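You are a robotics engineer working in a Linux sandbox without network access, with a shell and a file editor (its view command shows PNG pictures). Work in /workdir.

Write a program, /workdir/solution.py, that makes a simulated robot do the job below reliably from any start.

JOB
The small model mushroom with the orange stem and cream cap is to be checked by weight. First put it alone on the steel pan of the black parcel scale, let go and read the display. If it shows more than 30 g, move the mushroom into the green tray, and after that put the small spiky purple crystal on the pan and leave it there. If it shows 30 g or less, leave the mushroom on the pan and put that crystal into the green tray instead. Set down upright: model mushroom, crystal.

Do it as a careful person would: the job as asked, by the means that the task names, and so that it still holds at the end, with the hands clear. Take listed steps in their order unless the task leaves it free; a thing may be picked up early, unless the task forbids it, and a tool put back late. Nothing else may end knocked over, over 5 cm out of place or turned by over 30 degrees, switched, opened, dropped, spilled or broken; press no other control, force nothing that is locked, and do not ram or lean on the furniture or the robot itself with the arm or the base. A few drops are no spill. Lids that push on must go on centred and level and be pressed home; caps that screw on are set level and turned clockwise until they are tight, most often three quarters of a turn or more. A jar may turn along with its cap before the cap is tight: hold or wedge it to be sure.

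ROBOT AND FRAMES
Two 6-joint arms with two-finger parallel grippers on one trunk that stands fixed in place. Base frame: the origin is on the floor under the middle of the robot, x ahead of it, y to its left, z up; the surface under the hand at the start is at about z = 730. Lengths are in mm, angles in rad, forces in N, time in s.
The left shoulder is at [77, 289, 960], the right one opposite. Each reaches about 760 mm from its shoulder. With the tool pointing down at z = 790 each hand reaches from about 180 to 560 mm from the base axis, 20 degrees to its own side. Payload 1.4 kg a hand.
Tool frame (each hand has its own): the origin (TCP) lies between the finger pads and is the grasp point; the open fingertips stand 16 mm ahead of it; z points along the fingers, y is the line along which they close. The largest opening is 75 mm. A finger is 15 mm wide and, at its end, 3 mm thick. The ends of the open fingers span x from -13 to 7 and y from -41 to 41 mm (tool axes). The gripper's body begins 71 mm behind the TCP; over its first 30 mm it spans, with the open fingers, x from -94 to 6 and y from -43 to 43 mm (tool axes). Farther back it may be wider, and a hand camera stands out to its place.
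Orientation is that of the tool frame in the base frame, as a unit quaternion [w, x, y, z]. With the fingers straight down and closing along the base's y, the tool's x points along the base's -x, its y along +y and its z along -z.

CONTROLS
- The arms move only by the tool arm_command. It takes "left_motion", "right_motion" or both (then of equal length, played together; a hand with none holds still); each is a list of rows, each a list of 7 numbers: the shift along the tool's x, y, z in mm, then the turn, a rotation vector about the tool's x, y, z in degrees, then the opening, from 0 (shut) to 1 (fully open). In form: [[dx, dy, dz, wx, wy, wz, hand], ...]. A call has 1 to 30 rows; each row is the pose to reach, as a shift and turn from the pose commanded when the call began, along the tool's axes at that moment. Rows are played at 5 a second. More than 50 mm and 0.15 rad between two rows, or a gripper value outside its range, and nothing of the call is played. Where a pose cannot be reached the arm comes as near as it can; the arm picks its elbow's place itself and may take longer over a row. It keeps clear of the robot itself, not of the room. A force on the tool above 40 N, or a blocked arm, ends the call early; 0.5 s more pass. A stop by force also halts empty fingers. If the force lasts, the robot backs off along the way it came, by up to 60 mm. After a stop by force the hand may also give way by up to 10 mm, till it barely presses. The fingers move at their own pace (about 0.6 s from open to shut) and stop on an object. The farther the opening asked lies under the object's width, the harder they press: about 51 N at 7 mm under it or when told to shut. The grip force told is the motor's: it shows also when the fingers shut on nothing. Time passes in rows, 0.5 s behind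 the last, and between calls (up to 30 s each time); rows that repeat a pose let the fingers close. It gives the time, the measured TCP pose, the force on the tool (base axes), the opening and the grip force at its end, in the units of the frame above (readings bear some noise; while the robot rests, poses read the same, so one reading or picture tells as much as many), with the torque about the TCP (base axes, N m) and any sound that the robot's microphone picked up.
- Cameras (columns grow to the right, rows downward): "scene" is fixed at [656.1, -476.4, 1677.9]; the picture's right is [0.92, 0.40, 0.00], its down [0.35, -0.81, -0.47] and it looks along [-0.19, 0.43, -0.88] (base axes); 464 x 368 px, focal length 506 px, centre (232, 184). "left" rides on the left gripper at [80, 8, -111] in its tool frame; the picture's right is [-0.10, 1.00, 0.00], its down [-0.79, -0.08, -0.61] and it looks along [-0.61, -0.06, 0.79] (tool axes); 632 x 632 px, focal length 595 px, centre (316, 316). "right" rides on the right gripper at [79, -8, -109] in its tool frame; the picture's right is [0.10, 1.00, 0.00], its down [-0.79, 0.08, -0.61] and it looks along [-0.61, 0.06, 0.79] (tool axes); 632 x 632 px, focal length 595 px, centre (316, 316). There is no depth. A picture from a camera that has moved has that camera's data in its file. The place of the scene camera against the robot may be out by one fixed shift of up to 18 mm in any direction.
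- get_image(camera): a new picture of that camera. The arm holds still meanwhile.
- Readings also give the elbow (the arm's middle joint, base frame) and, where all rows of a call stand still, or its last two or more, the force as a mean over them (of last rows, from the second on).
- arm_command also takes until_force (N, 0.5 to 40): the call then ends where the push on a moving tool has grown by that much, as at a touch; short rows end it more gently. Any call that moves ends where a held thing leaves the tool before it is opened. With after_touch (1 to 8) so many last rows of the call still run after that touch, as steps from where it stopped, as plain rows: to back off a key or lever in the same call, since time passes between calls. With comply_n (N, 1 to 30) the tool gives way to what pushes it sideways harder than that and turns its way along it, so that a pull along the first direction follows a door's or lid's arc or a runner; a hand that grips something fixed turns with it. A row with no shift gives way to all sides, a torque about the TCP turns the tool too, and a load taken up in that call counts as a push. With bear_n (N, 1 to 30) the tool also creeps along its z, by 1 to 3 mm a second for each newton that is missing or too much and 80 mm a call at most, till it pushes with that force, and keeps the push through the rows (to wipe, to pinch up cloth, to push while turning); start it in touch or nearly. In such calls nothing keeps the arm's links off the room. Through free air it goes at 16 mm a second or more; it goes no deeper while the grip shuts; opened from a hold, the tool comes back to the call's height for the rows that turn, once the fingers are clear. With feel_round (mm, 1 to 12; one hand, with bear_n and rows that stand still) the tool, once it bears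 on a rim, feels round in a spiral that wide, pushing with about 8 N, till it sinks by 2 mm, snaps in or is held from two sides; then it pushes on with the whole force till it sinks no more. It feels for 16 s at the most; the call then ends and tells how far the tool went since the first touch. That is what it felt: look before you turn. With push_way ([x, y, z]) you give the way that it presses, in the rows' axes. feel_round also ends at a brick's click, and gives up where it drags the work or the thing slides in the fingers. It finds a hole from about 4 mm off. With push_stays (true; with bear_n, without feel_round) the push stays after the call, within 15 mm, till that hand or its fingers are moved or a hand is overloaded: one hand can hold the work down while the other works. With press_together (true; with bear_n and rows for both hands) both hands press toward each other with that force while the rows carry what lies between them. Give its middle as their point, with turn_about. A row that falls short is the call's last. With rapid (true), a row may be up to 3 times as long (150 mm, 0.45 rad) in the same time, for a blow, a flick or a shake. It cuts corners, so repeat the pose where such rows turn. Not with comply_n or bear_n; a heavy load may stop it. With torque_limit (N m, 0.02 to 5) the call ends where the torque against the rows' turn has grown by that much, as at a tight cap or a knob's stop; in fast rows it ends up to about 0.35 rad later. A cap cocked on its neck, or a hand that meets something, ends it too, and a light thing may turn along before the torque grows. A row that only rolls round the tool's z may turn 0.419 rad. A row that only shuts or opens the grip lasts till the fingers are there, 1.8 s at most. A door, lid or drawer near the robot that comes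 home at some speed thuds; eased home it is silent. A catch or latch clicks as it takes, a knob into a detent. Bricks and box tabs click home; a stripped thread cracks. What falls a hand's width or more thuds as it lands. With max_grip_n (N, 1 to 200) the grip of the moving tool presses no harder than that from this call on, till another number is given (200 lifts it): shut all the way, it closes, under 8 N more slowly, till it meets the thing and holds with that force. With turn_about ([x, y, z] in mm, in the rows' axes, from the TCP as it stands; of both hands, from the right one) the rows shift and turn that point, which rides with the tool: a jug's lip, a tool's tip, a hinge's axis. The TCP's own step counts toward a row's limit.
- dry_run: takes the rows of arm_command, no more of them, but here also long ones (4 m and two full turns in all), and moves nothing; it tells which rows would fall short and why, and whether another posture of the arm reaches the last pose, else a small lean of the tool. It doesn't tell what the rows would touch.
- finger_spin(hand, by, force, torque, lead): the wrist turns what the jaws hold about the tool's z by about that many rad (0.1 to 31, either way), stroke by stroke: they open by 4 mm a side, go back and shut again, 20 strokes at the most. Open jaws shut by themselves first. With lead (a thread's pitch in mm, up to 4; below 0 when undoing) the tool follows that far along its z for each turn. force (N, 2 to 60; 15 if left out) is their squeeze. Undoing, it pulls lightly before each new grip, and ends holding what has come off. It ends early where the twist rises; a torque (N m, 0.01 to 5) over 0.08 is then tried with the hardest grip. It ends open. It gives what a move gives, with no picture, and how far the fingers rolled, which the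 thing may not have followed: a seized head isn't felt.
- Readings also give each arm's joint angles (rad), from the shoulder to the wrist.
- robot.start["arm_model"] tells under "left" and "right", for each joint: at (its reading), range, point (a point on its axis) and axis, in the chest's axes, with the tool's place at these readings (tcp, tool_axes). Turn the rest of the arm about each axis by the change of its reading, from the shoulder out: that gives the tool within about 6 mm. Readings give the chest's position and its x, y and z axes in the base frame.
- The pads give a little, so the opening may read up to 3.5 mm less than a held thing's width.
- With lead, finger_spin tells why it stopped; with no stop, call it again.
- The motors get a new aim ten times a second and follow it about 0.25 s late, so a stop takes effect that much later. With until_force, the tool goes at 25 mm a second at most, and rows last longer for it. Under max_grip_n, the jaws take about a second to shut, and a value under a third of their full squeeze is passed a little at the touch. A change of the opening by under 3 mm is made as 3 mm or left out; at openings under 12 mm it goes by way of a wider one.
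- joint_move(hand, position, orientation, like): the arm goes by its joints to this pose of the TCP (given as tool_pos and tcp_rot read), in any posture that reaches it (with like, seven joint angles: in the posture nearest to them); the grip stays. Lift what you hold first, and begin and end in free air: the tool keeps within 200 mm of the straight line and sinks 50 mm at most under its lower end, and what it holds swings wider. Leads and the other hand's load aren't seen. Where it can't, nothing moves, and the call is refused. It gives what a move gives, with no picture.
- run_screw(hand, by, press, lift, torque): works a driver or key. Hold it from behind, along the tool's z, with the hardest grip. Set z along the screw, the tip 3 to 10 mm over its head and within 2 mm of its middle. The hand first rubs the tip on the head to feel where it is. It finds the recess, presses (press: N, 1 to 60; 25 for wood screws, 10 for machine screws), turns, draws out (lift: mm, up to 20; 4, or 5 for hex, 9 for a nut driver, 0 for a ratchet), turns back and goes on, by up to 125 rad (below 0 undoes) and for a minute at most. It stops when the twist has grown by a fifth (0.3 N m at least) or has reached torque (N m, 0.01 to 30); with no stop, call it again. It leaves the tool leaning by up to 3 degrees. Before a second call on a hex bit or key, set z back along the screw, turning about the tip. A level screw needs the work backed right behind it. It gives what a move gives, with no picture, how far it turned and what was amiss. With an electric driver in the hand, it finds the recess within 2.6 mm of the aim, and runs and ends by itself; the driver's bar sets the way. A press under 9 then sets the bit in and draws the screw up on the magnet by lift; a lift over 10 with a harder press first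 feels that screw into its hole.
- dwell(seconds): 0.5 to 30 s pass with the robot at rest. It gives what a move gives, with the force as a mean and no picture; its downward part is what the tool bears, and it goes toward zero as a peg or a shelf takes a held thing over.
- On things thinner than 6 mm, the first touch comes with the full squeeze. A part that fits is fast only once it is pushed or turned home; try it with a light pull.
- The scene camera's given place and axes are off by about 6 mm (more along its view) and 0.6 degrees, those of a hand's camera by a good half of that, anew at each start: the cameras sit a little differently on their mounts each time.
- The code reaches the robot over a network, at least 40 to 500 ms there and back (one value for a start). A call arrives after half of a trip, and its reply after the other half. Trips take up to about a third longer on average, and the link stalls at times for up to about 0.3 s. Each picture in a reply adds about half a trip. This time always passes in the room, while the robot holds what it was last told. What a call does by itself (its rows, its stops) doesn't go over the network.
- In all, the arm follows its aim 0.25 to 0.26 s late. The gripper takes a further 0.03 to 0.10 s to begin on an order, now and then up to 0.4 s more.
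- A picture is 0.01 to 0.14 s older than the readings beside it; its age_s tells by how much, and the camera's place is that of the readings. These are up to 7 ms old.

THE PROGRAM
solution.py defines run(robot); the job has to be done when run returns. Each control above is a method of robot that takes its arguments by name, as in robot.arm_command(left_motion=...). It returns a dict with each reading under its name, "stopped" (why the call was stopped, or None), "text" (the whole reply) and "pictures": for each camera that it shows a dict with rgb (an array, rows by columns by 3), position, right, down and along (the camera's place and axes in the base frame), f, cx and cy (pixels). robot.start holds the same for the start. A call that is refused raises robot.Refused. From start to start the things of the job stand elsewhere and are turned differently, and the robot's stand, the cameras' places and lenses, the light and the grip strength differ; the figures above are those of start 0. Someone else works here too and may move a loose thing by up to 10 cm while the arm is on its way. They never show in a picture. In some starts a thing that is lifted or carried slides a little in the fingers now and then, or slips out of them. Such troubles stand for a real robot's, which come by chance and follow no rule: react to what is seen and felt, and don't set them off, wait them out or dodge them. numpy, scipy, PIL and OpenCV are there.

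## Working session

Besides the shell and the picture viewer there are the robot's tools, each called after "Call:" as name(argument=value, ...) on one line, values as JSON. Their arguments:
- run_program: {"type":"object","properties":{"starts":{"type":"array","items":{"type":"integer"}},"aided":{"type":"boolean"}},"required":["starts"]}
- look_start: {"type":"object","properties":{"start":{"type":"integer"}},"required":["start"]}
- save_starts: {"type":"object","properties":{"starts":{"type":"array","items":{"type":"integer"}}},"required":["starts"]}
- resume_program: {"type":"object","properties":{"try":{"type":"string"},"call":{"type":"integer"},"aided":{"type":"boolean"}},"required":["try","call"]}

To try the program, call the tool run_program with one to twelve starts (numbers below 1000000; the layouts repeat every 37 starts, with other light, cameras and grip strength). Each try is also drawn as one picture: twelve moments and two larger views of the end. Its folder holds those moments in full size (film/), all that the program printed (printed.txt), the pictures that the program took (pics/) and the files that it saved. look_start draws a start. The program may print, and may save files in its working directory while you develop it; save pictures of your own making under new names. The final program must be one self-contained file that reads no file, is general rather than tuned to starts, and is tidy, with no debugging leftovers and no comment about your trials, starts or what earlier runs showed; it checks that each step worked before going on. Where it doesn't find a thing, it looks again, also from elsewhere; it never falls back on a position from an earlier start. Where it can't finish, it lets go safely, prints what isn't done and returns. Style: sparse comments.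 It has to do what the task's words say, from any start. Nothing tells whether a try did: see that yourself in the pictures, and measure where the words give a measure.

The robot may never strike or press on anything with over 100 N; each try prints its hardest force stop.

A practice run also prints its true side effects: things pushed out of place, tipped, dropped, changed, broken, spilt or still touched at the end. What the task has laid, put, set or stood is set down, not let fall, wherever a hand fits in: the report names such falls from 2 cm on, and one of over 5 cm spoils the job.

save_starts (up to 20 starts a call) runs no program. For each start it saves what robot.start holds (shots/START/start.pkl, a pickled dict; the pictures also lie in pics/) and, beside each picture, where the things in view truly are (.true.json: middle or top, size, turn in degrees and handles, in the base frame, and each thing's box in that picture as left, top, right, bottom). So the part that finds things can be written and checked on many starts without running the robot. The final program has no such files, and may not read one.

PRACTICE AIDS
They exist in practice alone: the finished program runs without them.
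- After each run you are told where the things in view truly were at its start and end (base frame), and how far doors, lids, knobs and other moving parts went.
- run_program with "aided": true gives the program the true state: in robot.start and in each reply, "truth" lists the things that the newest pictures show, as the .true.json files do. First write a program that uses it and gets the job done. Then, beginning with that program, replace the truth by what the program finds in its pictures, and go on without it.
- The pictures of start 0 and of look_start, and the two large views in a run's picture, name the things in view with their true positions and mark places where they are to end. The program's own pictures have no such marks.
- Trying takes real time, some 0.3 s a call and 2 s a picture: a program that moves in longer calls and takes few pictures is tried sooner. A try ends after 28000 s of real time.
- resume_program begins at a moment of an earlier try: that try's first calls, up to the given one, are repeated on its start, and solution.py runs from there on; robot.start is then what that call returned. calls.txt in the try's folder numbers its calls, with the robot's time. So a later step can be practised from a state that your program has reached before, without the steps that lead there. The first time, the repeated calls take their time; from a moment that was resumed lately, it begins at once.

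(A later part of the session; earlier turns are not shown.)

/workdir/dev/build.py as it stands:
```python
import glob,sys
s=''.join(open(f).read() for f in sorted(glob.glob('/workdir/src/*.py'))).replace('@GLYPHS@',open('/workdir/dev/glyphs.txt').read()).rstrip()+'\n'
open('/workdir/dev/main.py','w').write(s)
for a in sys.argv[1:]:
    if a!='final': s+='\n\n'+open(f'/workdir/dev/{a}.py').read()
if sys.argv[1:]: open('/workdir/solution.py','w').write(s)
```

```bash
cd /workdir && cat src/3_arm.py
```

```text
# ---------------------------------------------------------------- the room

class Room:
    """Where things stand, and what it costs to come near them."""

    CELL = 4
    GRID = np.moveaxis(np.mgrid[150:1000:CELL, -700:500:CELL, TABLE + 20:TABLE + 21], 0, -1)[:, :, 0]

    def __init__(self):
        self.scale = self.tray = self.ring = None
        self.poses = {}
        self.layers = []
        self.inland = None
        self.unknown_below = TABLE + 210

    def shapes(self, spare):
        things = [kind.envelope(pose, spare) for kind, pose in self.poses.items()]
        return [self.scale.to_room(SCALE_SHAPE), self.tray.to_room(TRAY_SHAPE)] + things

    def map_clutter(self, views):
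        """Maps the other things on the table; each cell is judged by the first view that shows it."""
        taken = np.zeros(self.GRID.shape[:2], bool)
        for view in reversed(views):
            bulk = view.blank()
            cv2.fillPoly(bulk, contours(view.grey, (70 * view.f / (view.position[2] - TABLE)) ** 2), 1)
            hidden = morph(view.covered(self.shapes(6)) | (bulk > 0) | ~view.table(), cv2.MORPH_DILATE, 3)
            pixels = view.project(self.GRID)
            shown = sample(~hidden, pixels) > 0.5
            taken[shown] = sample(morph(~view.wood & ~hidden, cv2.MORPH_OPEN, 1), pixels)[shown] > 0.5
        taken = morph(taken, cv2.MORPH_OPEN, 1)
        bulky = morph(morph(taken, cv2.MORPH_CLOSE, 2), cv2.MORPH_OPEN, 7)
        self.layers = [(self.CELL * ndimage.distance_transform_edt(~cells), TABLE + height)
                       for cells, height in ((taken, 42), (bulky, 90)) if cells.any()]
        self.inland = morph(sample(views[0].table(), views[0].project(self.GRID)) > 0.5, cv2.MORPH_ERODE, 15)

    def free_points(self, kind):
        """Points of the table where the thing may be left for a moment."""
        points = self.GRID[::8, ::8][self.inland[::8, ::8]] * [1, 1, 0] + TABLE * UP
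        points = points[self.risk((points + 45 * UP)[:, None], 38, kind) < 0.3]
        return points[(self.scale.beyond(points, SCALE_SIZE) > 50) & (self.tray.beyond(points, TRAY_SIZE) > 50)]

    def surface(self, point):
        if self.scale.beyond(point, SCALE_SIZE) < 0:
            return PAN
        return TRAY_FLOOR if self.tray.beyond(point, TRAY_SIZE) < 0 else TABLE

    def under(self, point):
        return np.r_[point[:2], self.surface(point)]

    def ground(self, kind):
        """Takes a small error out of the thing's height."""
        foot, axis = self.poses[kind]
        pose = resting(kind, self.under(foot), axis)
        if norm(pose.foot - foot) < 9:
            self.poses[kind] = pose

    def hover(self, point):
        """How far a thing is held over this point after lifting it and before setting it down."""
        return UP * (38 if self.surface(point) == TRAY_FLOOR else 26)

    def stands_on(self, kind, goal):
        pose = self.poses[kind]
        if goal == "pan":
            return stands(pose) and self.scale.beyond(pose.foot - PAN_MIDDLE * level(self.scale.yaw), PAN_SIZE) < -22
        return stands(pose) and self.tray.beyond(pose.foot, TRAY_SIZE) < -8

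    def spots(self, goal):
        """Points to set a thing down on, each with a cost."""
        if goal == "pan":
            return [(self.scale.to_room([PAN_MIDDLE + x, y, PAN]), np.hypot(x, y) / 50)
                    for x, y in product((-25, 0, 25), repeat=2)]
        return [(self.tray.to_room([x, 0, TRAY_FLOOR]), (x / 25) ** 2) for x in (-40, -30, -15, 0, 15, 30, 40)]

    def risk(self, centres, radii, skip=None):
        """Cost of a body of spheres being here; skip is the thing being handled."""
        def block(aside, top, *limits):
            return crowding(clearance(aside, z - top) - radii, *limits)

        z = centres[..., 2]
        risk = crowding(z - self.unknown_below - radii, (7, 4), (2, 1.2))
        risk += block(self.scale.beyond(centres, SCALE_SIZE), PAN, (9, 4), (2, 1.2))
        risk += block(norm((centres - self.scale.to_room(TARE_BUTTON))[..., :2], axis=-1) - 14, PAN + 12, (14, 6))
        risk += block(abs(self.tray.beyond(centres, TRAY_SIZE) + 2) - 2, TRAY_RIM, (12, 6), (2, 1.2))
        cells = np.moveaxis((centres - self.GRID[0, 0])[..., :2] / self.CELL, -1, 0)
        for distances, top in self.layers:
            risk += block(ndimage.map_coordinates(distances, cells, order=1, mode="nearest"), top, (18, 9))
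        for kind, pose in self.poses.items():
            if kind is not skip:
                middle = pose.foot + pose.axis * kind.height / 2
                aside = norm((centres - middle)[..., :2], axis=-1) - kind.radius * (1 if stands(pose) else 1.5)
                risk += block(aside, middle[2] + kind.height / 2, (24, 6))
        if self.ring is not None:
            own = self.ring.to_own(centres)
            radial = np.hypot(own[..., 0], np.maximum(z - RING_MIDDLE, 0)) - RING_RADIUS
            risk += crowding(clearance(abs(own[..., 1]) - RING_WIDTH / 2 - 3, radial) - radii, (35, 12), (14, 4))
        return risk


# ---------------------------------------------------------------- the arms

class Chain:
    """Closed-form kinematics; joints: yaw, shoulder, elbow, pitch, swing, roll."""

    USED = [0, 1, 3, 4, 5, 6]

    def __init__(self, model, chest):
        points = np.array(model["point"])[self.USED] + chest
        axes = np.array(model["axis"])[self.USED]
        tcp = np.array(model["tcp"]) + chest
        rot = Rotation.from_matrix(np.array(model["tool_axes"]).T).as_matrix()
        wrist = points[4] - axes[4] * ((points[4] - points[3]) @ axes[4])
        self.base = np.r_[points[0, :2], points[1, 2]]
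        self.offset = norm(points[1] - self.base)
        self.lengths = norm(np.diff([*points[1:4], wrist], axis=0), axis=1)
        self.tool = (tcp - wrist) @ rot
        q = self.solve(tcp, rot)
        side = level(q[0] + np.pi / 2)
        sign = np.sign(np.sum(axes * [UP, -side, side, side, np.cross(wrist - points[3], side), rot[:, 2]], axis=1))
        travel = (np.array(model["range"]) - np.array(model["at"])[:, None])[self.USED]
        self.low, self.high = np.sort(q[:, None] + sign[:, None] * travel).T

    def solve(self, point, rot):
        """Joint angles for tool poses; the elbow's is negative where a pose is out of reach."""
        upper, fore, neck = self.lengths
        wrist = point - rot @ self.tool - self.base
        yaw = np.arctan2(wrist[..., 1], wrist[..., 0])
        out, along = level(yaw), rot[..., 2]
        sideways = np.arcsin(np.clip(np.sum(along * level(yaw + np.pi / 2), -1), -1, 1))
        dip = np.arctan2(np.sum(along * out, -1), -along[..., 2]) - np.pi / 2
        r = np.sum(wrist * out, -1) - self.offset - neck * np.cos(dip)
        h = wrist[..., 2] - neck * np.sin(dip)
        c = (r ** 2 + h ** 2 - upper ** 2 - fore ** 2) / (2 * upper * fore)
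        elbow = np.arccos(np.clip(c, -1, 1)) - np.arccosh(np.maximum(c, 1))
        shoulder = np.arctan2(h, r) + np.arctan2(fore * np.sin(elbow), upper + fore * np.cos(elbow))
        back = np.sin(dip)[..., None] * out - np.cos(dip)[..., None] * UP
        roll = np.arctan2(-np.sum(rot[..., 1] * back, -1), np.sum(rot[..., 0] * back, -1))
        return np.stack([yaw, shoulder, elbow, shoulder - elbow - dip, sideways, roll], -1)

    def links(self, q):
        """Places of the elbow and the two wrist joints."""
        slopes = np.cumsum(q[..., 1:4] * [1, -1, -1], -1)[..., None]
        out = level(q[..., :1])
        steps = (np.cos(slopes) * out + np.sin(slopes) * UP) * self.lengths[:, None]
        return self.base + self.offset * out + np.cumsum(steps, -2)

    def pose(self, q):
        turns = [q[0], np.pi / 2 - q[1] + q[2] + q[3], -q[4]]
        rot = Rotation.from_euler("ZYX", turns).as_matrix() @ turn(q[5] * UP)
        return self.links(q)[2] + rot @ self.tool, rot


class Arm:
    """One arm with its gripper and camera. States are in the room's frame, readings in the robot's."""

    # Errors of the readings: an offset of each joint and a shift of the whole arm.
    FIRST_DOUBT = np.diag([0.025, 0.025, 0.025, 0.06, 0.04, 0.05, 20, 14, 8]) ** 2
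    FRESH_DOUBT = np.diag([0.002, 0.003, 0.003, 0.006, 0.005, 0.005, 2, 2, 2]) ** 2
    TIPS = np.array([[5.5, -39.3, 15.4], [5.5, 39.3, 15.4]])
    FRICTION_LAG = np.array([3, 11, 8, 5, 6, 5]) / 1000
    # The hand as spheres in the tool's frame: x, y, z, radius.
    BODY = [[x, y, -86, 23] for x in (-12, -44, -76) for y in (-32, 0, 32)] + [[-44, 0, -125, 44], [-50, 0, -186, 66]]
    BRACKET = [[50, 0, -125, 15], [20, 0, -130, 15]]
    FINGER = np.array([[2.5, 2, 13, 3], [-10, 2, 13, 3], [-4, 2, 5, 7], [-5, 3, -8, 9],
                       [-8, 5, -29, 14], [-5, 14, -56, 14], [-30, 9, -58, 18]])

    def __init__(self, robot, side, room):
        self.robot, self.side, self.room = robot, side, room
        self.chain = Chain(robot.start["arm_model"][side], np.array(robot.start["chest position"]))
        self.errors, self.doubt = np.zeros(9), self.FIRST_DOUBT
        self.opening = OPEN
        self.load = None
        self.failed_grips = []
        self.lags = np.array([self.FRICTION_LAG] * 2)
        self.take_readings(robot.start)
        self.reset_aim()
        self.view = View(robot.start["pictures"][side])
        self.eye, self.eye_rot = (self.view.position - self.point) @ self.rot, self.rot.T @ self.view.rot
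        self.tips, self.tips_seen = {}, []
        self.note_tips()
        outward_heading = np.sign(self.chain.base[1]) * 0.75
        self.home = np.r_[(self.chain.base + 290 * level(outward_heading))[:2], OVERHEAD, outward_heading, 0, 0.35]

    def take_readings(self, reply):
        self.point = np.array(reply[f"{self.side}_tool_pos"], float)
        self.rot = Rotation.from_quat(np.roll(reply[f"{self.side}_tcp_rot"], -1)).as_matrix()
        self.width = reply[f"{self.side}_grip_width"]

    def reset_aim(self):
        self.aim = (self.point, self.rot)
        self.way = np.zeros(6)

    def true_pose(self, errors):
        point, rot = self.chain.pose(self.chain.solve(self.point, self.rot) + errors[:6])
        return point + errors[6:], rot

    @property
    def state(self):
        return state_of(*self.true_pose(self.errors))

    def to_tool(self, pose):
        point, rot = self.true_pose(self.errors)
        return Pose((pose.foot - point) @ rot, pose.axis @ rot)

    def to_room(self, pose):
        point, rot = self.true_pose(self.errors)
        return Pose(point + rot @ pose.foot, rot @ pose.axis)

    def joints(self, states):
        return self.chain.solve(states[..., :3] - self.errors[6:], frames(states)) - self.errors[:6]

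    def bearing(self, point):
        return np.arctan2(*(point - self.chain.base)[1::-1])

    # Moving

    def command(self, aims, **options):
        for first in range(0, len(aims), 30):
            point, rot = self.aim
            batch = aims[first:first + 30]
            rows = [np.r_[(p - point) @ rot, np.degrees(rotation_vector(rot.T @ r)), self.opening / OPEN].tolist()
                    for p, r in batch]
            try:
                reply = self.robot.arm_command(**{f"{self.side}_motion": rows}, **options)
            except self.robot.Refused as refusal:
                raise Trouble(f"a move of the {self.side} arm was refused: {refusal}") from None
            self.aim = batch[-1]
            self.take_readings(reply)
            if reply["stopped"] or "out of reach" in reply["text"] or norm(self.aim[0] - self.point) > 45:
                self.reset_aim()
                raise Trouble(f"the {self.side} arm stopped: {reply['stopped'] or 'it fell short'}")

    def follow(self, waypoints, pace):
        """Moves through the states at pace mm a row, leading each joint by the lag that friction gives it."""
        path = [self.state]
        for goal in waypoints:
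            path += list(np.linspace(path[-1], goal, int(span(path[-1], goal) / pace) + 2)[1:])
        start, *targets = self.joints(np.array(path))
        reached, aimed, aims = start, self.chain.solve(*self.aim), [self.aim]
        lead = aimed - start
        for target in targets:
            step = target - reached
            moving = abs(step) > 0.0012
            way = np.where(moving, np.sign(step), self.way)
            lead = np.where(way == self.way, lead, 0.85 * way * np.where(way > 0, *self.lags))
            lead += (0.85 * way * self.FRICTION_LAG - lead) * min(1, 2 * abs(step).max())
            (p0, r0), (p1, r1) = aims[-1], self.chain.pose(target + lead)
            parts = int(max(norm(p1 - p0) / 46, norm(rotation_vector(r0.T @ r1)) / 0.14)) + 1
            aims += [self.chain.pose(q) for q in np.linspace(aimed, target + lead, parts + 1)[1:]]
            reached, aimed, self.way = np.where(moving, target, reached), target + lead, way
        self.command(aims[1:])
        end = self.joints(self.state)
        lag = np.clip(self.way * (aimed - end), 0, 2.5 * self.FRICTION_LAG)
        for lags, way in zip(self.lags, (1, -1)):
            np.copyto(lags, lag, where=(self.way == way) & (way * (end - start) > 0.002))

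    def settle(self, goal, tolerance):
        for _ in range(4):
            bears_on_something = self.point[2] - self.aim[0][2] > 11 and goal[2] < self.state[2]
            if span(self.state, goal) < tolerance or bears_on_something:
                break
            self.follow([goal], 12)

    def nudge(self, shift):
        self.command([(self.aim[0] + shift, self.aim[1])])

    def grip(self, opening):
        self.opening = opening
        self.command([self.aim] * 3, max_grip_n=GRIP_N)

    def still_holds(self):
        if self.load is None:
            return False
        self.grip(0)
        return self.width > self.load.kind.widths[0]

    def touch_down(self, lowest):
        """Lowers the hand toward the lowest point until it stops following, then takes the pressure off."""
        # A pressed wrist gives way outward, so each step draws in a little.
        step = -3 * UP - level(self.bearing(lowest))
        stalled = 0.0
        while stalled < 6.5:
            point = self.state[:3]
            if point[2] < lowest[2]:
                raise Trouble("nothing was felt under the load")
            self.nudge(step + np.clip(0.5 * (lowest - point), -2, 2) * [1, 1, 0])
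            sunk = point[2] - self.state[2]
            stalled = stalled + 3 - max(sunk, 0) if sunk < 2 else 0.0
        self.nudge(stalled * UP)

    # Planning

    def cost(self, states, skip=None, opening=None):
        """How near these states come to the joints' limits, the robot itself and the things in the room."""
        q = self.joints(states)
        finger = self.FINGER + [0, (opening or self.width) / 2, 0, 0]
        camera = self.eye - 10 * self.eye_rot[:, 2]
        spheres = [[*camera, 27], self.BRACKET, self.BODY, finger, finger * [1, -1, 1, 1]]
        if self.load is not None:
            skip = self.load.kind
            spheres.append(np.insert(skip.envelope(self.load.pose, -7), 3, 7, axis=1))
        spheres = np.vstack(spheres)
        hand = states[..., None, :3] + spheres[:, :3] @ np.swapaxes(frames(states), -1, -2)
        links = self.chain.links(q)
        forearm = np.linspace(links[..., 0, :], links[..., 1, :], 5, axis=-2) + self.errors[6:]
        centres, radii = np.concatenate([hand, forearm], -2), np.r_[spheres[:, 3], [48] * 5]
        risk = self.room.risk(centres, radii, skip)
        upper_arm = np.linspace(self.chain.base, links[..., 0, :], 6, axis=-2) + self.errors[6:]
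        risk += crowding(norm(upper_arm - hand[..., :1, :], axis=-1), (100, 7))
        x, _, z = np.moveaxis(centres - self.errors[6:], -1, 0)
        risk += crowding(clearance(x - TRUNK_FRONT, z - TRUNK_TOP) - radii, (22, 3))
        risk += crowding(np.minimum(q - self.chain.low, self.chain.high - q), (0.2, 0.04))
        return risk + crowding(q[..., 2:3], (0.8, 0.3), (0.3, 0.05)) + 0.2 * np.sum(q[..., 4:] ** 2, axis=-1)

    def route(self, goal):
        """Two states on the way to the goal that keep the path clear and a load low."""
        start, rng = self.state, np.random.default_rng(0)

        def judge(vias):
            corners = np.concatenate([[[start]] * len(vias), vias, [[goal]] * len(vias)], axis=1)
            states = np.linspace(corners[:, :-1], corners[:, 1:], 16, axis=2)
            costs = self.cost(states)
            height = 0
            if self.load is not None:
                height = excess(states[..., 2] + frames(states)[..., 2, :] @ self.load.pose.foot, CARRY, 20)
            lengths = span(corners[:, :-1], corners[:, 1:])
            return np.sum((1 + costs + height).mean(axis=2) * lengths, axis=1), costs

        straight = np.linspace(start, goal, 4)[1:3]
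        vias = [straight] + [moved([start, goal], rise * UP) for rise in (30, 70, 140)]
        vias = np.array(vias + [moved([start, goal], np.outer(OVERHEAD - np.array([start[2], goal[2]]), UP))])
        for spread in (90, 70, 50, 30, 20, 10):
            scatter = spread * np.array([1, 1, 0.5, 0.005, 0, 0.001]) * rng.normal(size=(50, 2, 6))
            vias = np.concatenate([vias, vias[rng.integers(len(vias), size=50)] + scatter])
            vias = vias[np.argsort(judge(vias)[0])[:5]]
        costs = judge(vias[:1])[1].ravel()
        if costs.max() > max(costs[0], costs[-1]) + 12:
            raise Trouble(f"the {self.side} arm has no clear way")
        return [*vias[0], goal]

    def travel(self, goal):
        if span(self.state, goal) > 10:
            self.follow(self.route(goal), 36 if self.load is None else 20)

    def viewpoints(self, points, distance, elevation):
        """States from which the camera sees the points; the best come first and differ from each other."""
        middle = points.mean(axis=0)
        ranges = np.arange(-1.2, 1.3, 0.3), np.arange(-0.3, 0.7, 0.15), (0.85, 1, 1.2, 1.5, 1.9), (-0.38, -0.27, -0.1, 0.08)
        heading, tilt, stretch, row = np.array(list(product(*ranges))).T
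        states = np.zeros((len(tilt), 6))
        states[:, 3], states[:, 5] = self.bearing(middle) + heading, tilt
        rot = frames(states)
        sight = np.einsum("nij,nj->ni", rot @ self.eye_rot, np.c_[0 * row, np.sin(row), np.cos(row)])
        eyes = middle - distance * stretch[:, None] * sight
        states[:, :3] = eyes - rot @ self.eye
        local = (points - eyes[:, None]) @ rot @ self.eye_rot
        pixels = self.view.f * local[..., :2] / np.maximum(local[..., 2:], 5) + self.view.centre
        hidden = np.clip((35 - unhidden(pixels)) / 60, 0, 1).mean(axis=1)
        costs = self.cost(states)
        flaws = 14 * hidden + 3 * abs(stretch - 1) + ((np.arcsin(-sight[:, 2]) - elevation) / 0.2) ** 2
        chosen = []
        for i in np.argsort(3 * costs + flaws):
            if len(chosen) < 4 and costs[i] < 3 and all(span(states[i], other) > 90 for other in chosen):
                chosen.append(states[i])
        return chosen

    # Seeing

    def note_tips(self):
        """Keeps the pixel of each open fingertip once two pictures agree on it."""
        for i, expected in enumerate(self.view.project(self.TIPS @ self.rot.T + self.point)):
            pixel = finger_tip(self.view, expected) if i not in self.tips and self.width > OPEN - 1.5 else None
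            if pixel is not None:
                if any(norm(pixel - other) < 2.5 for other in self.tips_seen):
                    self.tips[i] = pixel
                self.tips_seen.append(pixel)

    def true_eye(self):
        """Where the camera sits on the hand, judged by the fingertips."""
        if len(self.tips) < 2:
            return self.eye
        rays = self.view.ray([self.tips[0], self.tips[1]]) @ self.view.rot @ self.eye_rot.T
        depths = np.linalg.lstsq((rays * [[1], [-1]]).T, self.TIPS[0] - self.TIPS[1], rcond=None)[0]
        eye = (self.TIPS - rays * depths[:, None]).mean(axis=0)
        return eye if norm(eye - self.eye) < 13 else self.eye

    def look(self):
        self.view = View(self.robot.get_image(camera=self.side)["pictures"][self.side], self.view.reference)
        self.rot = self.view.rot @ self.eye_rot.T
        self.point = self.view.position - self.rot @ self.eye
        self.note_tips()
        return self.placed_view()

    def placed_view(self):
        eye, (point, rot) = self.true_eye(), self.true_pose(self.errors)
        self.view.position, self.view.rot = point + rot @ eye, rot @ self.eye_rot
        return self.view

    def sensitivity(self):
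        """The tool's shift and turn for each of the errors."""
        point, rot = self.true_pose(self.errors)
        poses = [self.true_pose(self.errors + step) for step in 1e-4 * np.eye(9)]
        return 1e4 * np.array([np.r_[p - point, rotation_vector(r @ rot.T)] for p, r in poses]).T

    def align(self, play=0):
        """Improves the errors from the scale and the tray in the last picture; tells whether they showed."""
        room, root = self.room, np.linalg.cholesky(self.doubt + self.FRESH_DOUBT)
        fit = register(self.view, self.state[:3], self.sensitivity() @ root, room.scale, room.tray, play)
        if fit is not None:
            self.errors, self.doubt, room.tray = self.errors + root @ fit[0], root @ fit[1] @ root.T, fit[2]
            self.placed_view()
        return fit is not None

    def correct_height(self, rise):
        slope, doubt = self.sensitivity()[2], self.doubt + self.FRESH_DOUBT
        gain = doubt @ slope / (slope @ doubt @ slope + 3)
        self.errors, self.doubt = self.errors + gain * rise, doubt - np.outer(gain, slope @ doubt)
```

```bash
cd /workdir && cat src/4_job.py
```

```text
# ---------------------------------------------------------------- choosing grips

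LEANS = np.radians(np.arange(-60, 126, 5))
Move = namedtuple("Move", "arm pick drop target")


def grips(arm, kind, pose, first):
    """For each lean of the fingers against the thing's axis: the cost and state of the best grip."""
    opening = kind.opening if first else min(kind.opening, AJAR)
    if stands(pose):
        ways = [(heading, 0, 0, 0) for heading in arm.bearing(pose.foot) + np.radians(np.arange(-100, 101, 12.5))]
    else:
        heading, slope = np.arctan2(pose.axis[1], pose.axis[0]), angle(pose.axis, UP)
        dodges = list(product((0, -0.2, 0.2), (0, 4, 8, 12)) if first else product([0], (0, 7)))
        ways = [(*way, *dodge) for way in ((heading, -slope), (wrap(heading + np.pi), slope)) for dodge in dodges]
    headings, offsets, banks, lifts = np.array(ways).T
    states = np.zeros((len(LEANS), len(ways), 6))
    states[..., 3], states[..., 4], states[..., 5] = headings, banks, LEANS[:, None] + offsets
    states = moved(seated(kind, pose, states), np.outer(lifts, UP))
    usable = (states[..., 5] > -0.85) & (states[..., 5] < 1.06)
    tried = states[usable]
    costs = np.full(usable.shape, np.inf)
    costs[usable] = (arm.cost(tried, kind, opening) + 0.5 * arm.cost(stand_off(kind, tried), kind, opening)
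                     + sum(2 * (span(tried, failed) < 70) for failed in arm.failed_grips))
    costs += ((states[..., 5] - 0.45) / 0.6) ** 2 + (banks / 0.12) ** 2 + (lifts / 7) ** 2
    return costs.min(axis=1), states[np.arange(len(LEANS)), costs.argmin(axis=1)]


def cheapest_move(arms, kind, poses, end_costs):
    """Cost and first move of the cheapest series of moves from the first pose to one with a finite end cost."""
    options = [[grips(arm, kind, pose, i == 0) for arm in arms] for i, pose in enumerate(poses)]
    costs = np.array([[cost for cost, _ in row] for row in options])
    pairs = costs[:, None] + costs[None, :]
    reached, previous = dijkstra(pairs.min(axis=(2, 3)) + REGRIP_COST, indices=0, return_predecessors=True)
    step = np.argmin(reached + end_costs)
    total = reached[step] + end_costs[step]
    if not np.isfinite(total):
        return total, None
    while previous[step] != 0:
        step = previous[step]
    side, lean = np.unravel_index(pairs[0, step].argmin(), costs.shape[1:])
    return total, Move(arms[side], options[0][side][1][lean], options[step][side][1][lean], poses[step])


def nearest(points, target, count):
    return points[np.argsort(norm((points - target)[:, :2], axis=1))[:count]]


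def plan(arms, room, kind, spots):
    """The next move toward one of the spots, by way of free places on the table where one grip won't do."""
    poses = [room.poses[kind]] + [Pose(point, UP) for point, _ in spots]
    end_costs = [np.inf] + [cost for _, cost in spots]
    total, move = cheapest_move(arms, kind, poses, end_costs)
    if total > 2.5 * REGRIP_COST:
        points = room.free_points(kind)
        stops = [Pose(point, UP) for point in nearest(points, np.zeros(3), 30)]
        if not stands(poses[0]):
            middles = np.vstack([nearest(points, arm.chain.base + [300, 0, 0], 12)[::2] for arm in arms])
            stops += [Pose(middle, UP) for middle in middles]
            stops += [resting(kind, middle - kind.height / 2 * axis * [1, 1, 0], axis)
                      for middle in middles for axis in lying_axes(kind, 12)]
        total, move = cheapest_move(arms, kind, poses + stops, end_costs + [np.inf] * len(stops))
    if total > 90:
        raise Trouble(f"there is no safe way to move the {kind.name}")
    return move


# ---------------------------------------------------------------- the job

class Job:
    def __init__(self, robot):
        self.robot = robot
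        self.room = Room()
        self.arms = [Arm(robot, side, self.room) for side in ("left", "right")]
        self.overviews = []
        self.fallen = set()
        self.to_do = ["weighing the mushroom", "putting the mushroom and the crystal where the weight says"]

    def scene(self):
        return View(self.robot.get_image(camera="scene")["pictures"]["scene"])

    def park(self, but=None):
        for arm in self.arms:
            if arm is not but and span(arm.state, arm.home) > 60:
                arm.travel(arm.home)

    def go(self, arm, state):
        self.park(but=arm)
        arm.travel(state)

    def looks(self, arms, points, distance, elevation, each=4):
        """Pictures of the points from one place after another."""
        for arm in arms:
            for state in arm.viewpoints(points, distance, elevation)[:each]:
                try:
                    self.go(arm, state)
                except Trouble:
                    continue
                yield arm, arm.look()

    def nearest_first(self, point):
        return sorted(self.arms, key=lambda arm: norm(arm.chain.base - point) + 0.5 * norm(arm.point - point))

    # Finding things

    def survey(self):
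        """Updates the room from the scene camera, with the arms out of its way."""
        room = self.room
        for aside in ([0, 0, 0], [-90, 50, 0], [-40, 110, 40], [-20, -100, 0]):
            if any(aside):
                for arm in self.arms:
                    arm.follow([moved(arm.home, aside * np.sign(arm.home[:3]))], 36)
            view = self.scene()
            if room.scale is None or shifted(view, room.scale.to_room(SCALE_SHAPE), room.shapes(15)[2:]):
                room.scale = find_scale(view) or room.scale
            if room.tray is None or shifted(view, room.tray.to_room(TRAY_SHAPE), room.shapes(15)[2:], view.green):
                room.tray = find_tray(view) or room.tray
            if room.scale and room.tray:
                return view
        raise Trouble("the scale and the tray were not both found")

    def candidates(self, view, kind):
        """Upright poses for what may be the thing in the scene picture."""
        points = [view.on_plane(view.project(point), point[2] - TABLE + self.room.surface(point)) for point in spot(view, kind)]
        points = [point for point in points if min(norm((point - arm.chain.base)[:2]) for arm in self.arms) < 740]
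        if self.room.ring is not None:
            points = [point for point in points if self.room.ring.beyond(point, (2 * RING_RADIUS - 60, RING_WIDTH)) > 0]
        return [Pose(self.room.under(point), UP) for point in points]

    def update(self, scene):
        """Updates the two things and the clutter from a scene picture; gives the things seen where they were."""
        poses, unmoved = self.room.poses, []
        for kind in (MUSHROOM, CRYSTAL):
            found = self.candidates(scene, kind)
            if found:
                last = poses.setdefault(kind, found[0])
                off, pose = min(((norm((pose.foot - last.foot)[:2]), pose) for pose in found), key=lambda item: item[0])
                if off < 18:
                    unmoved.append(kind)
                elif off < 130:
                    poses[kind] = pose
        self.room.map_clutter([scene] + self.overviews)
        return unmoved

    def calibrate(self, arm):
        """Finds how far the hand truly is from its readings, from the outlines of the scale and the tray."""
        for heading in (-0.25, 0.05, -0.5, 0.3, -0.1, 0.5, -0.35):
            if len(arm.tips) < 2:
                self.go(arm, np.array([290, 0.5 * arm.chain.base[1], OVERHEAD, heading, 0, 0.45]))
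                arm.look()
        outlines = np.vstack([self.room.scale.to_room(SCALE_SHAPE), self.room.tray.to_room(TRAY_SHAPE[::3])])
        fits = 0
        for _ in self.looks([arm], outlines, 380, 0.85):
            fits += arm.align(play=3)
            if fits == 2:
                break
        if fits == 0:
            raise Trouble(f"the {arm.side} camera did not find the scale")

    def look_round(self, arm, scene):
        """Takes pictures of the crowded side of the table, and finds the tall ring in them."""
        fingers = unhidden(np.moveaxis(np.indices(arm.view.light.shape)[::-1], 0, -1)) < -120
        for x, y, heading in ((290, -150, -0.5), (280, -480, 0.45), (360, -120, -0.9), (340, -330, 0), (380, -560, 0.7)):
            arm.travel(np.array([x, y, OVERHEAD + 10, heading, 0, 0.3]))
            self.overviews.append(arm.look())
            if len(self.overviews) > 1:
                views = [(scene, ~morph(scene.table(), cv2.MORPH_DILATE, 10), 1)]
                views += [(view, fingers, 0.5) for view in self.overviews]
                self.room.ring = find_ring(views, np.array([self.room.scale.x, arm.chain.base[1], TABLE]))
                if self.room.ring is not None:
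                    return

    def prepare(self):
        left, right = self.arms
        for arm in self.arms:
            arm.follow([np.r_[arm.state[:2], OVERHEAD, arm.state[3], 0, 0.35], arm.home], 36)
            arm.look()
        scene = self.survey()
        self.calibrate(left)
        self.calibrate(right)
        self.look_round(right, scene)
        self.update(scene)
        self.room.unknown_below = TABLE

    def measure(self, view, kind, expected, within):
        """Pose of the thing resting near the expected one, by its size and by the surface under it."""
        found = []
        slack = 0.08 if stands(expected) else 0.25
        for pose in sightings(view, kind, expected, within, slack, [UP, *lying_axes(kind, 12)]):
            axis = settled_axis(kind, pose)
            sight = unit(pose.foot - view.position)
            distance = norm(pose.foot - view.position)
            depth_spread, height_spread = 0.02 * distance + distance ** 2 / (900 * kind.radius), 3 + 0.015 * distance
            spread = np.hypot(sight[2] * depth_spread, height_spread)
            floating = (pose.foot - resting(kind, self.room.under(pose.foot), axis).foot)[2]
            point = grip_point(kind, pose) - sight * floating * sight[2] * (depth_spread / spread) ** 2
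            if abs(floating) < 3.5 * spread:
                found.append((norm(point - grip_point(kind, expected)), Pose(point - kind.grip * axis, axis)))
        off, pose = min(found, key=lambda item: item[0], default=(np.inf, None))
        if off > within:
            return None
        self.room.poses[kind] = pose
        return pose

    def locate(self, kind, closely=False):
        """Finds the thing with the scene camera and, if in doubt, round its last place with the hand cameras."""
        self.park()
        scene = self.survey()
        last = self.room.poses.get(kind, Pose(self.room.scale.to_room([50, -220, TABLE]), UP))
        if kind in self.update(scene) and not closely:
            return
        blobs = [pose.foot for pose in self.candidates(scene, kind)]
        blobs += [np.r_[outline.mean(axis=0), TABLE] for outline in scene.footprints(getattr(scene, kind.colour), PAN + 10)
                  if 300 < cv2.contourArea(outline) < 1300 and np.ptp(outline, axis=0).max() < 58]
        around = last.foot + 110 * level(np.arange(6) * np.pi / 3)
        for point in [*nearest(np.reshape(blobs, (-1, 3)), last.foot, 2), last.foot, *around]:
            guess = self.room.poses[kind] = Pose(self.room.under(point), UP)
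            for _, view in self.looks(self.nearest_first(point)[:1], kind.envelope(guess, 20), 330, 0.72, each=2):
                if self.measure(view, kind, guess, 150) is not None:
                    self.room.map_clutter([scene] + self.overviews)
                    return
        self.room.poses[kind] = last
        raise Trouble(f"the {kind.name} was not found")

    # Handling things

    def aim_at(self, arm, kind, state, within):
        """The gripping state, moved to where the hand camera sees the thing now."""
        before, view = self.room.poses[kind], arm.look()
        if self.room.surface(before.foot) != TABLE and norm((state - arm.state)[:3]) > 30:
            arm.align()
        pose = self.measure(view, kind, before, 130)
        if (pose is None or norm(grip_point(kind, pose) - grip_point(kind, before)) > within
                or angle(pose.axis, before.axis) > 0.4):
            raise Trouble(f"the {kind.name} is not where it was")
        twist = 0 if stands(pose) else swing(before.axis, pose.axis)[2]
        return state + seated(kind, pose, state + [0, 0, 0, twist, 0, 0]) - seated(kind, before, state)

    def see_load(self, arm):
        """The pose of what lies between the fingers, in the tool's frame; seen end-on it can't be told."""
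        kind, held, _ = arm.load
        if angle(arm.eye - grip_point(kind, held), held.axis) < 0.55:
            return None
        view = arm.look()
        turned = [frames(arm.state) @ turn([0, pitch, 0]) @ held.axis for pitch in (-0.7, -0.35, 0.35, 0.7)]
        seen = (arm.to_tool(pose) for pose in sightings(view, kind, arm.to_room(held), 40, 0.2, turned))
        return next((pose for pose in seen if norm(grip_point(kind, pose)) < 45), None)

    def check_hold(self, arm):
        kind = arm.load.kind
        if arm.width < kind.widths[0]:
            raise Trouble(f"the {kind.name} is not in the fingers")
        seen = self.see_load(arm)
        if seen is not None:
            arm.load = arm.load._replace(pose=Pose(seen.foot, arm.load.bias @ seen.axis))

    def viewing_tilt(self, arm, kind, state):
        """The tilt to look with before a grip. A lying thing is best seen from above."""
        if stands(self.room.poses[kind]):
            return state[5]
        tilts = np.linspace(state[5], 0, 6)
        costs = arm.cost(stand_off(kind, np.array([np.r_[state[:5], tilt] for tilt in tilts])), kind)
        return tilts[np.argmin(costs + (tilts / 0.25) ** 2)]

    def pick(self, arm, kind, state):
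        tilt = self.viewing_tilt(arm, kind, state)
        self.go(arm, stand_off(kind, np.r_[state[:5], tilt]))
        arm.opening = kind.opening
        for _ in range(3):
            state = self.aim_at(arm, kind, state, 35)
            above = stand_off(kind, np.r_[state[:5], tilt])
            if norm((above - arm.state)[:3]) < 5 and abs(arm.width - kind.opening) < 4:
                break
            arm.follow([above], 14)
            arm.settle(above, 3)
        if abs(tilt - state[5]) > 0.01:
            arm.follow([stand_off(kind, state)], 20)
            arm.settle(stand_off(kind, state), 3)
        pose = self.room.poses[kind]
        in_plain_view = stands(pose) and self.room.surface(pose.foot) != TRAY_FLOOR
        arm.follow([moved(state, 6 * UP)], 14)
        for _ in range(4):
            if in_plain_view:
                state = self.aim_at(arm, kind, state, 15)
            if norm((state - arm.state)[:3]) < 3:
                break
            arm.settle(state, 2)
        if norm((state - arm.state)[:3]) > 7:
            raise Trouble(f"the fingers did not get round the {kind.name}")
        pose = self.room.poses[kind]
        arm.load = Load(kind, arm.to_tool(pose), np.eye(3))
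        seen = self.see_load(arm) if in_plain_view else None
        if seen is not None:
            # The thing is known to stand level on the surface, which shows the hand's remaining error.
            arm.load = arm.load._replace(bias=turn(swing(seen.axis, arm.load.pose.axis)))
            arm.correct_height(self.room.surface(pose.foot) - pose.foot[2])
        arm.grip(0)
        if not kind.widths[0] < arm.width < kind.widths[1]:
            arm.load = None
            arm.grip(kind.opening)
            raise Trouble(f"the fingers did not close on the {kind.name}")
        lifted = moved(arm.state, self.room.hover(pose.foot))
        arm.follow([lifted], 12)
        arm.settle(lifted, 11)
        self.check_hold(arm)
        x, _, z = grip_point(kind, arm.load.pose)
        if kind is MUSHROOM and stands(pose) and (x > 7 or z > 13):
            raise Trouble(f"the {kind.name} slid to the edge of the pads")

    def setting_state(self, arm, state, target):
        """A state near this one that puts the load, as it now sits in the fingers, into the target pose."""
        held = arm.load.pose
        correction = swing(frames(state) @ held.axis, target.axis)
        options = list(product((0, -0.2, 0.2, -0.4, 0.4) if stands(target) else (0,), (1, 0.8, 0.6, 0.3, 0)))
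        rots = [turn(twist * UP) @ turn(share * correction) @ frames(state) for twist, share in options]
        states = np.array([state_of(target.foot - rot @ held.foot, rot) for rot in rots])
        flaws = [(twist / 0.2) ** 2 + ((1 - share) * norm(correction) / 0.04) ** 2 for twist, share in options]
        return states[np.argmin(arm.cost(states) + flaws)]

    def place(self, arm, state, target, watch=False):
        room, kind = self.room, arm.load.kind
        rise = room.hover(target.foot)
        # The wrist gives way outward at the touch, so the aim lies a little short.
        target = target._replace(foot=target.foot - 5 * level(arm.bearing(target.foot)))
        state = self.setting_state(arm, state, target)
        arm.travel(moved(state, rise))
        for _ in range(3):
            self.check_hold(arm)
            if room.surface(target.foot) == TRAY_FLOOR:
                arm.align()
            state = self.setting_state(arm, state, target)
            if span(arm.state, moved(state, rise)) < 7:
                break
            arm.settle(moved(state, rise), 3)
        if watch:
            view, load = self.scene(), [kind.envelope(Pose(target.foot + rise, UP), 18)] + room.shapes(15)[2:]
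            if (shifted(view, room.tray.to_room(TRAY_SHAPE), load, view.green)
                    or shifted(view, room.scale.to_room(SCALE_SHAPE), load)):
                raise Trouble("the tray or the scale is not where it was")
        arm.follow([moved(state, 11 * UP)], 8)
        self.check_hold(arm)
        arm.touch_down(state[:3] - 22 * UP)
        room.poses[kind] = Pose(arm.to_room(arm.load.pose).foot, target.axis)
        self.release(arm, kind)

    def release(self, arm, kind):
        arm.load = None
        arm.grip(min(arm.width + 9, OPEN))
        arm.grip(min(kind.opening, AJAR))
        arm.follow([stand_off(kind, arm.state)], 14)
        arm.opening = OPEN

    def back_off(self, arm, kind, move, origin):
        """After trouble: puts back what is still held and takes the hand up."""
        if arm.load is None:
            arm.failed_grips.append(move.pick)
        elif arm.still_holds():
            self.place(arm, move.pick, resting(kind, self.room.under(origin.foot), origin.axis))
        else:
            self.fallen.add(kind)
            self.room.poses[kind] = Pose(self.room.under(arm.state[:3]), UP)
        arm.load = None
        if arm.state[2] < CARRY + kind.height:
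            arm.follow([stand_off(kind, arm.state)], 14)
        arm.grip(OPEN)

    def move(self, kind, goal):
        self.fallen.discard(kind)
        self.room.ground(kind)
        move = plan(self.arms, self.room, kind, self.room.spots(goal))
        try:
            self.pick(move.arm, kind, move.pick)
            self.place(move.arm, move.drop, move.target, watch=True)
        except Trouble:
            self.back_off(move.arm, kind, move, self.room.poses[kind])
            raise
        if self.measure(move.arm.look(), kind, self.room.poses[kind], 60) is None:
            raise Trouble(f"the {kind.name} is not where it was set down")

    def bring(self, kind, goal):
        """Moves the thing until it is seen to stand at the goal."""
        in_doubt = False
        for _ in range(8):
            try:
                self.locate(kind, closely=in_doubt)
                for _ in range(4):
                    if self.room.stands_on(kind, goal) and kind not in self.fallen:
                        return
                    self.move(kind, goal)
            except Trouble as trouble:
                print(f"Trying again: {trouble}.")
                self.let_go()
            in_doubt = True
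        raise Trouble(f"the {kind.name} could not be brought to the {goal}")

    def let_go(self):
        """Sets down whatever a hand still holds, right where it is."""
        for arm in self.arms:
            if arm.load is not None:
                with suppress(Trouble):
                    if arm.still_holds():
                        arm.touch_down(np.r_[arm.state[:2], TABLE])
                self.release(arm, arm.load.kind)

    def read_display(self):
        """The grams shown, once two views agree on them."""
        scale = self.room.scale
        window = scale.to_room(slab((44, 84), 8, PAN) + [DISPLAY_MIDDLE, 0, 0])
        readings = []
        for arm, view in self.looks(self.arms, window, 270, 1.08):
            arm.align()
            face = display_face(view, scale)
            grams = None if face is None else read_face(face)
            if grams is not None:
                if any(abs(grams - other) <= 1 and (grams > LIMIT_G) == (other > LIMIT_G) for other in readings):
                    return grams
                readings.append(grams)
        return None

    def weigh(self):
        for _ in range(3):
            self.bring(MUSHROOM, "pan")
            grams = self.read_display()
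            self.locate(MUSHROOM)
            alone = CRYSTAL not in self.room.poses or self.room.surface(self.room.poses[CRYSTAL].foot) != PAN
            if grams and alone and self.room.stands_on(MUSHROOM, "pan"):
                return grams
        raise Trouble("no weight was read with the mushroom alone on the pan")

    def work(self):
        self.prepare()
        grams = self.weigh()
        print(f"The display shows {grams} g.")
        goals = [(MUSHROOM, "tray"), (CRYSTAL, "pan")] if grams > LIMIT_G else [(MUSHROOM, "pan"), (CRYSTAL, "tray")]
        self.to_do = [f"standing the {kind.name} on the {goal}" for kind, goal in goals] + ["the last check"]
        for kind, goal in goals:
            self.bring(kind, goal)
            self.to_do.pop(0)
        for kind, goal in goals:
            self.bring(kind, goal)
        self.park()


def run(robot):
    job = Job(robot)
    try:
        job.work()
        print("Done.")
    except Trouble as trouble:
        for step in (job.let_go, job.park):
            with suppress(Trouble):
                step()
        print(f"Stopped because {trouble}. Not done: {'; '.join(job.to_do)}.")
```

```bash
cd /workdir && python3 dev/build.py && awk 'length>120{print FILENAME": "FNR": "length}' src/*.py; python3 - <<'E'
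import ast,re
s=open('/workdir/dev/main.py').read()
t=ast.parse(s)
names=set()
for n in ast.walk(t):
    if isinstance(n,(ast.FunctionDef,ast.ClassDef)): names.add(n.name)
    elif isinstance(n,ast.Name) and isinstance(n.ctx,ast.Store): names.add(n.id)
    elif isinstance(n,ast.Attribute) and isinstance(n.ctx,ast.Store): names.add(n.attr)
    elif isinstance(n,ast.alias): names.add(n.asname or n.name)
    elif isinstance(n,ast.arg): names.add(n.arg)
for n in sorted(names):
    if len(re.findall(r'\b'+re.escape(n)+r'\b',s))<2: print('once:',n)
for f in ast.walk(t):
    if isinstance(f,ast.FunctionDef):
        st={n.id for n in ast.walk(f) if isinstance(n,ast.Name) and isinstance(n.ctx,ast.Store)}|{a.arg for a in f.args.args}
        ld={n.id for n in ast.walk(f) if isinstance(n,ast.Name) and isinstance(n.ctx,ast.Load)}
        u=st-ld-{'_','self'}
        if u: print(f.name,u)
E
cat dev/light.py; echo ----; cat dev/dbg.py; ls runs
```

```text
src/2_view.py: 132: 127
src/2_view.py: 386: 123
src/3_arm.py: 347: 124
src/4_job.py: 124: 128
src/4_job.py: 163: 121
src/4_job.py: 213: 123
once: run
LIMIT_G = 100
----
# ---- development wrapper
import pickle, time, traceback
np.set_printoptions(precision=1, suppress=True, linewidth=200)
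_F = None; _T = {}; _S = dict(t=0, n=0, pic=0)
def log(*a):
    print('%5.1f #%d' % (_S['t'], _S['n']), *a, file=_F, flush=True)
def st(s): return np.r_[s[:3], np.degrees(s[3:])]
def ps(p): return None if p is None else (p.foot, np.degrees(p.axis[:2]))
def tru(k):
    t = _T.get('model ' + k.name); return t and (t['centre'], t['tilt'], t.get('yaw'))
class _Spy:
    def __init__(s, r): s.r = r; s.start = r.start; s.Refused = r.Refused; s.note(r.start)
    def note(s, r):
        _S['t'] = r.get('time_s', _S['t'])
        for t in (r.get('truth') or [])[::-1]:
            o = _T.get(t['name']); _T[t['name']] = t
            if o and 'centre' in t and t['name'] not in ('model mushroom', 'model crystal', 'jointed lizard') and 130 > norm(np.subtract(o['centre'], t['centre'])) > 0.9: log('MOVED', t['name'], o['centre'], t['centre'])
        return r
    def arm_command(s, **k):
        _S['n'] += 1; r = s.note(s.r.arm_command(**k))
        if r['stopped']: log('STOPPED', r['stopped'])
        if 'hear' in r['text'] or 'sound' in r['text']: log('SOUND', [l for l in r['text'].splitlines() if 'hear' in l or 'sound' in l])
        return r
    def get_image(s, **k):
        _S['n'] += 1; return s.note(s.r.get_image(**k))
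def _wrap(owner, name, fmt):
    f = owner[name] if isinstance(owner, dict) else getattr(owner, name)
    def g(*a, **k):
        try: r = f(*a, **k)
        except Trouble as e:
            log(name, 'TROUBLE', e); raise
        log(name, *fmt(r, *a, **k)); return r
    if isinstance(owner, dict): owner[name] = g
    else: setattr(owner, name, g)
G = globals()
_wrap(Arm, 'follow', lambda r, a, w, p: (a.side[0], 'to', st(w[-1]), 'err', st(a.state - w[-1]), 'lead', a.aim[0] - a.point, 'w', a.width))
_wrap(Arm, 'route', lambda r, a, g: (st(r[0]), st(r[1]), 'cost', a.cost(np.linspace(np.array([a.state, r[0], r[1]]), np.array(r), 16)).max(0)))
_wrap(Arm, 'nudge', lambda r, a, d: (d, a.state[:3]))
_wrap(Arm, 'grip', lambda r, a, o: (o, a.width, a.state[:3]))
_wrap(Job, 'survey', lambda r, j: (np.array(j.room.scale), np.array(j.room.tray), [(_T[n]['centre'], _T[n]['yaw']) for n in ('parcel scale', 'finished parts tray') if n in _T]))
_wrap(Job, 'calibrate', lambda r, j, a: (a.side, np.array(j.room.tray), 'eye', len(a.tips), a.true_eye() - a.eye))
_al = Arm.align
def _align(a, **k):
    s = a.state; r = _al(a, **k); log('align', a.side, r, st(a.state - s), np.degrees(a.errors[:6]), a.errors[6:]); return r
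Arm.align = _align
_wrap(Arm, 'correct_height', lambda r, a, d: (round(d, 1),))
_wrap(Job, 'measure', lambda r, j, v, k, e, w: (k.name, ps(r), 'exp', e.foot, 'true', tru(k)))
_wrap(Job, 'check_hold', lambda r, j, a: ('grip in tool', grip_point(*a.load[:2]), 'axis', np.degrees(frames(a.state) @ a.load[1].axis)[:2], 'foot', a.state[:3] + frames(a.state) @ a.load[1].foot, 'true', tru(a.load[0])))
_wrap(Job, 'candidates', lambda r, j, v, k: (k.name, [p.foot for p in r]))
for _n in ('pick', 'place', 'locate', 'bring'): _wrap(Job, _n, lambda *a, **k: ('ok',))
_wrap(G, 'find_ring', lambda r, *a: (r and np.array(r) * [1, 1, 57.3] - np.array(_S['job'].room.scale) * [1, 1, 0] - [0, -455, 38],))
_wrap(G, 'read_face', lambda r, f: (r,))
_wrap(G, 'display_face', lambda r, *a: (r is not None,))
_wrap(G, 'cheapest_move', lambda r, *a: (round(r[0], 1), r[1] and (r[1].arm.side, st(r[1].pick), st(r[1].drop))))
_run = run; _Job = Job.__init__
def _init(s, r): _Job(s, r); _S['job'] = s
Job.__init__ = _init
def run(robot):
    global _F
    _F = open('log.txt', 'w'); t0 = time.process_time()
    try: _run(_Spy(robot))
    except Exception: traceback.print_exc(file=_F); print(traceback.format_exc()[-600:])
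    room = _S['job'].room
    if room.layers:
        im = np.full(room.GRID.shape, 255, np.uint8)
        for (d, top), c in zip(room.layers, (120, 0)): im[d == 0] = c
        for sh in room.shapes(0) + ([room.ring.to_room(RING_SHAPE)] if room.ring else []):
            p = ((sh - room.GRID[0, 0])[:, 1::-1] / 4); cv2.polylines(im, [np.int32(p[hull(p)])], True, (0, 0, 255))
        cv2.imwrite('map.png', im[::-1, ::-1])
    log('cpu', time.process_time() - t0); _F.close()
003_start6
004_start6
005_start12
005_start15
005_start2
005_start7
006_start13
007_start14
008_start0
008_start12
008_start6
009_start1
009_start10
009_start11
009_start2
009_start3
009_start4
009_start5
009_start7
009_start8
009_start9
010_start10
010_start13
010_start15
010_start17
010_start20
010_start22
010_start26
010_start9
011_start9
012_start10
012_start13
012_start15
012_start17
012_start20
012_start22
012_start26
013_start14
013_start22
013_start26
014_start0
014_start16
014_start18
014_start9
015_start19
015_start21
015_start23
015_start24
015_start25
015_start38
016_start40
016_start41
017_start41
018_start41
019_start40
019_start41
019_start42
019_start43
020_start41
020_start42
020_start44
020_start45
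021_start46
021_start47
021_start48
021_start49
021_start50
021_start51
```

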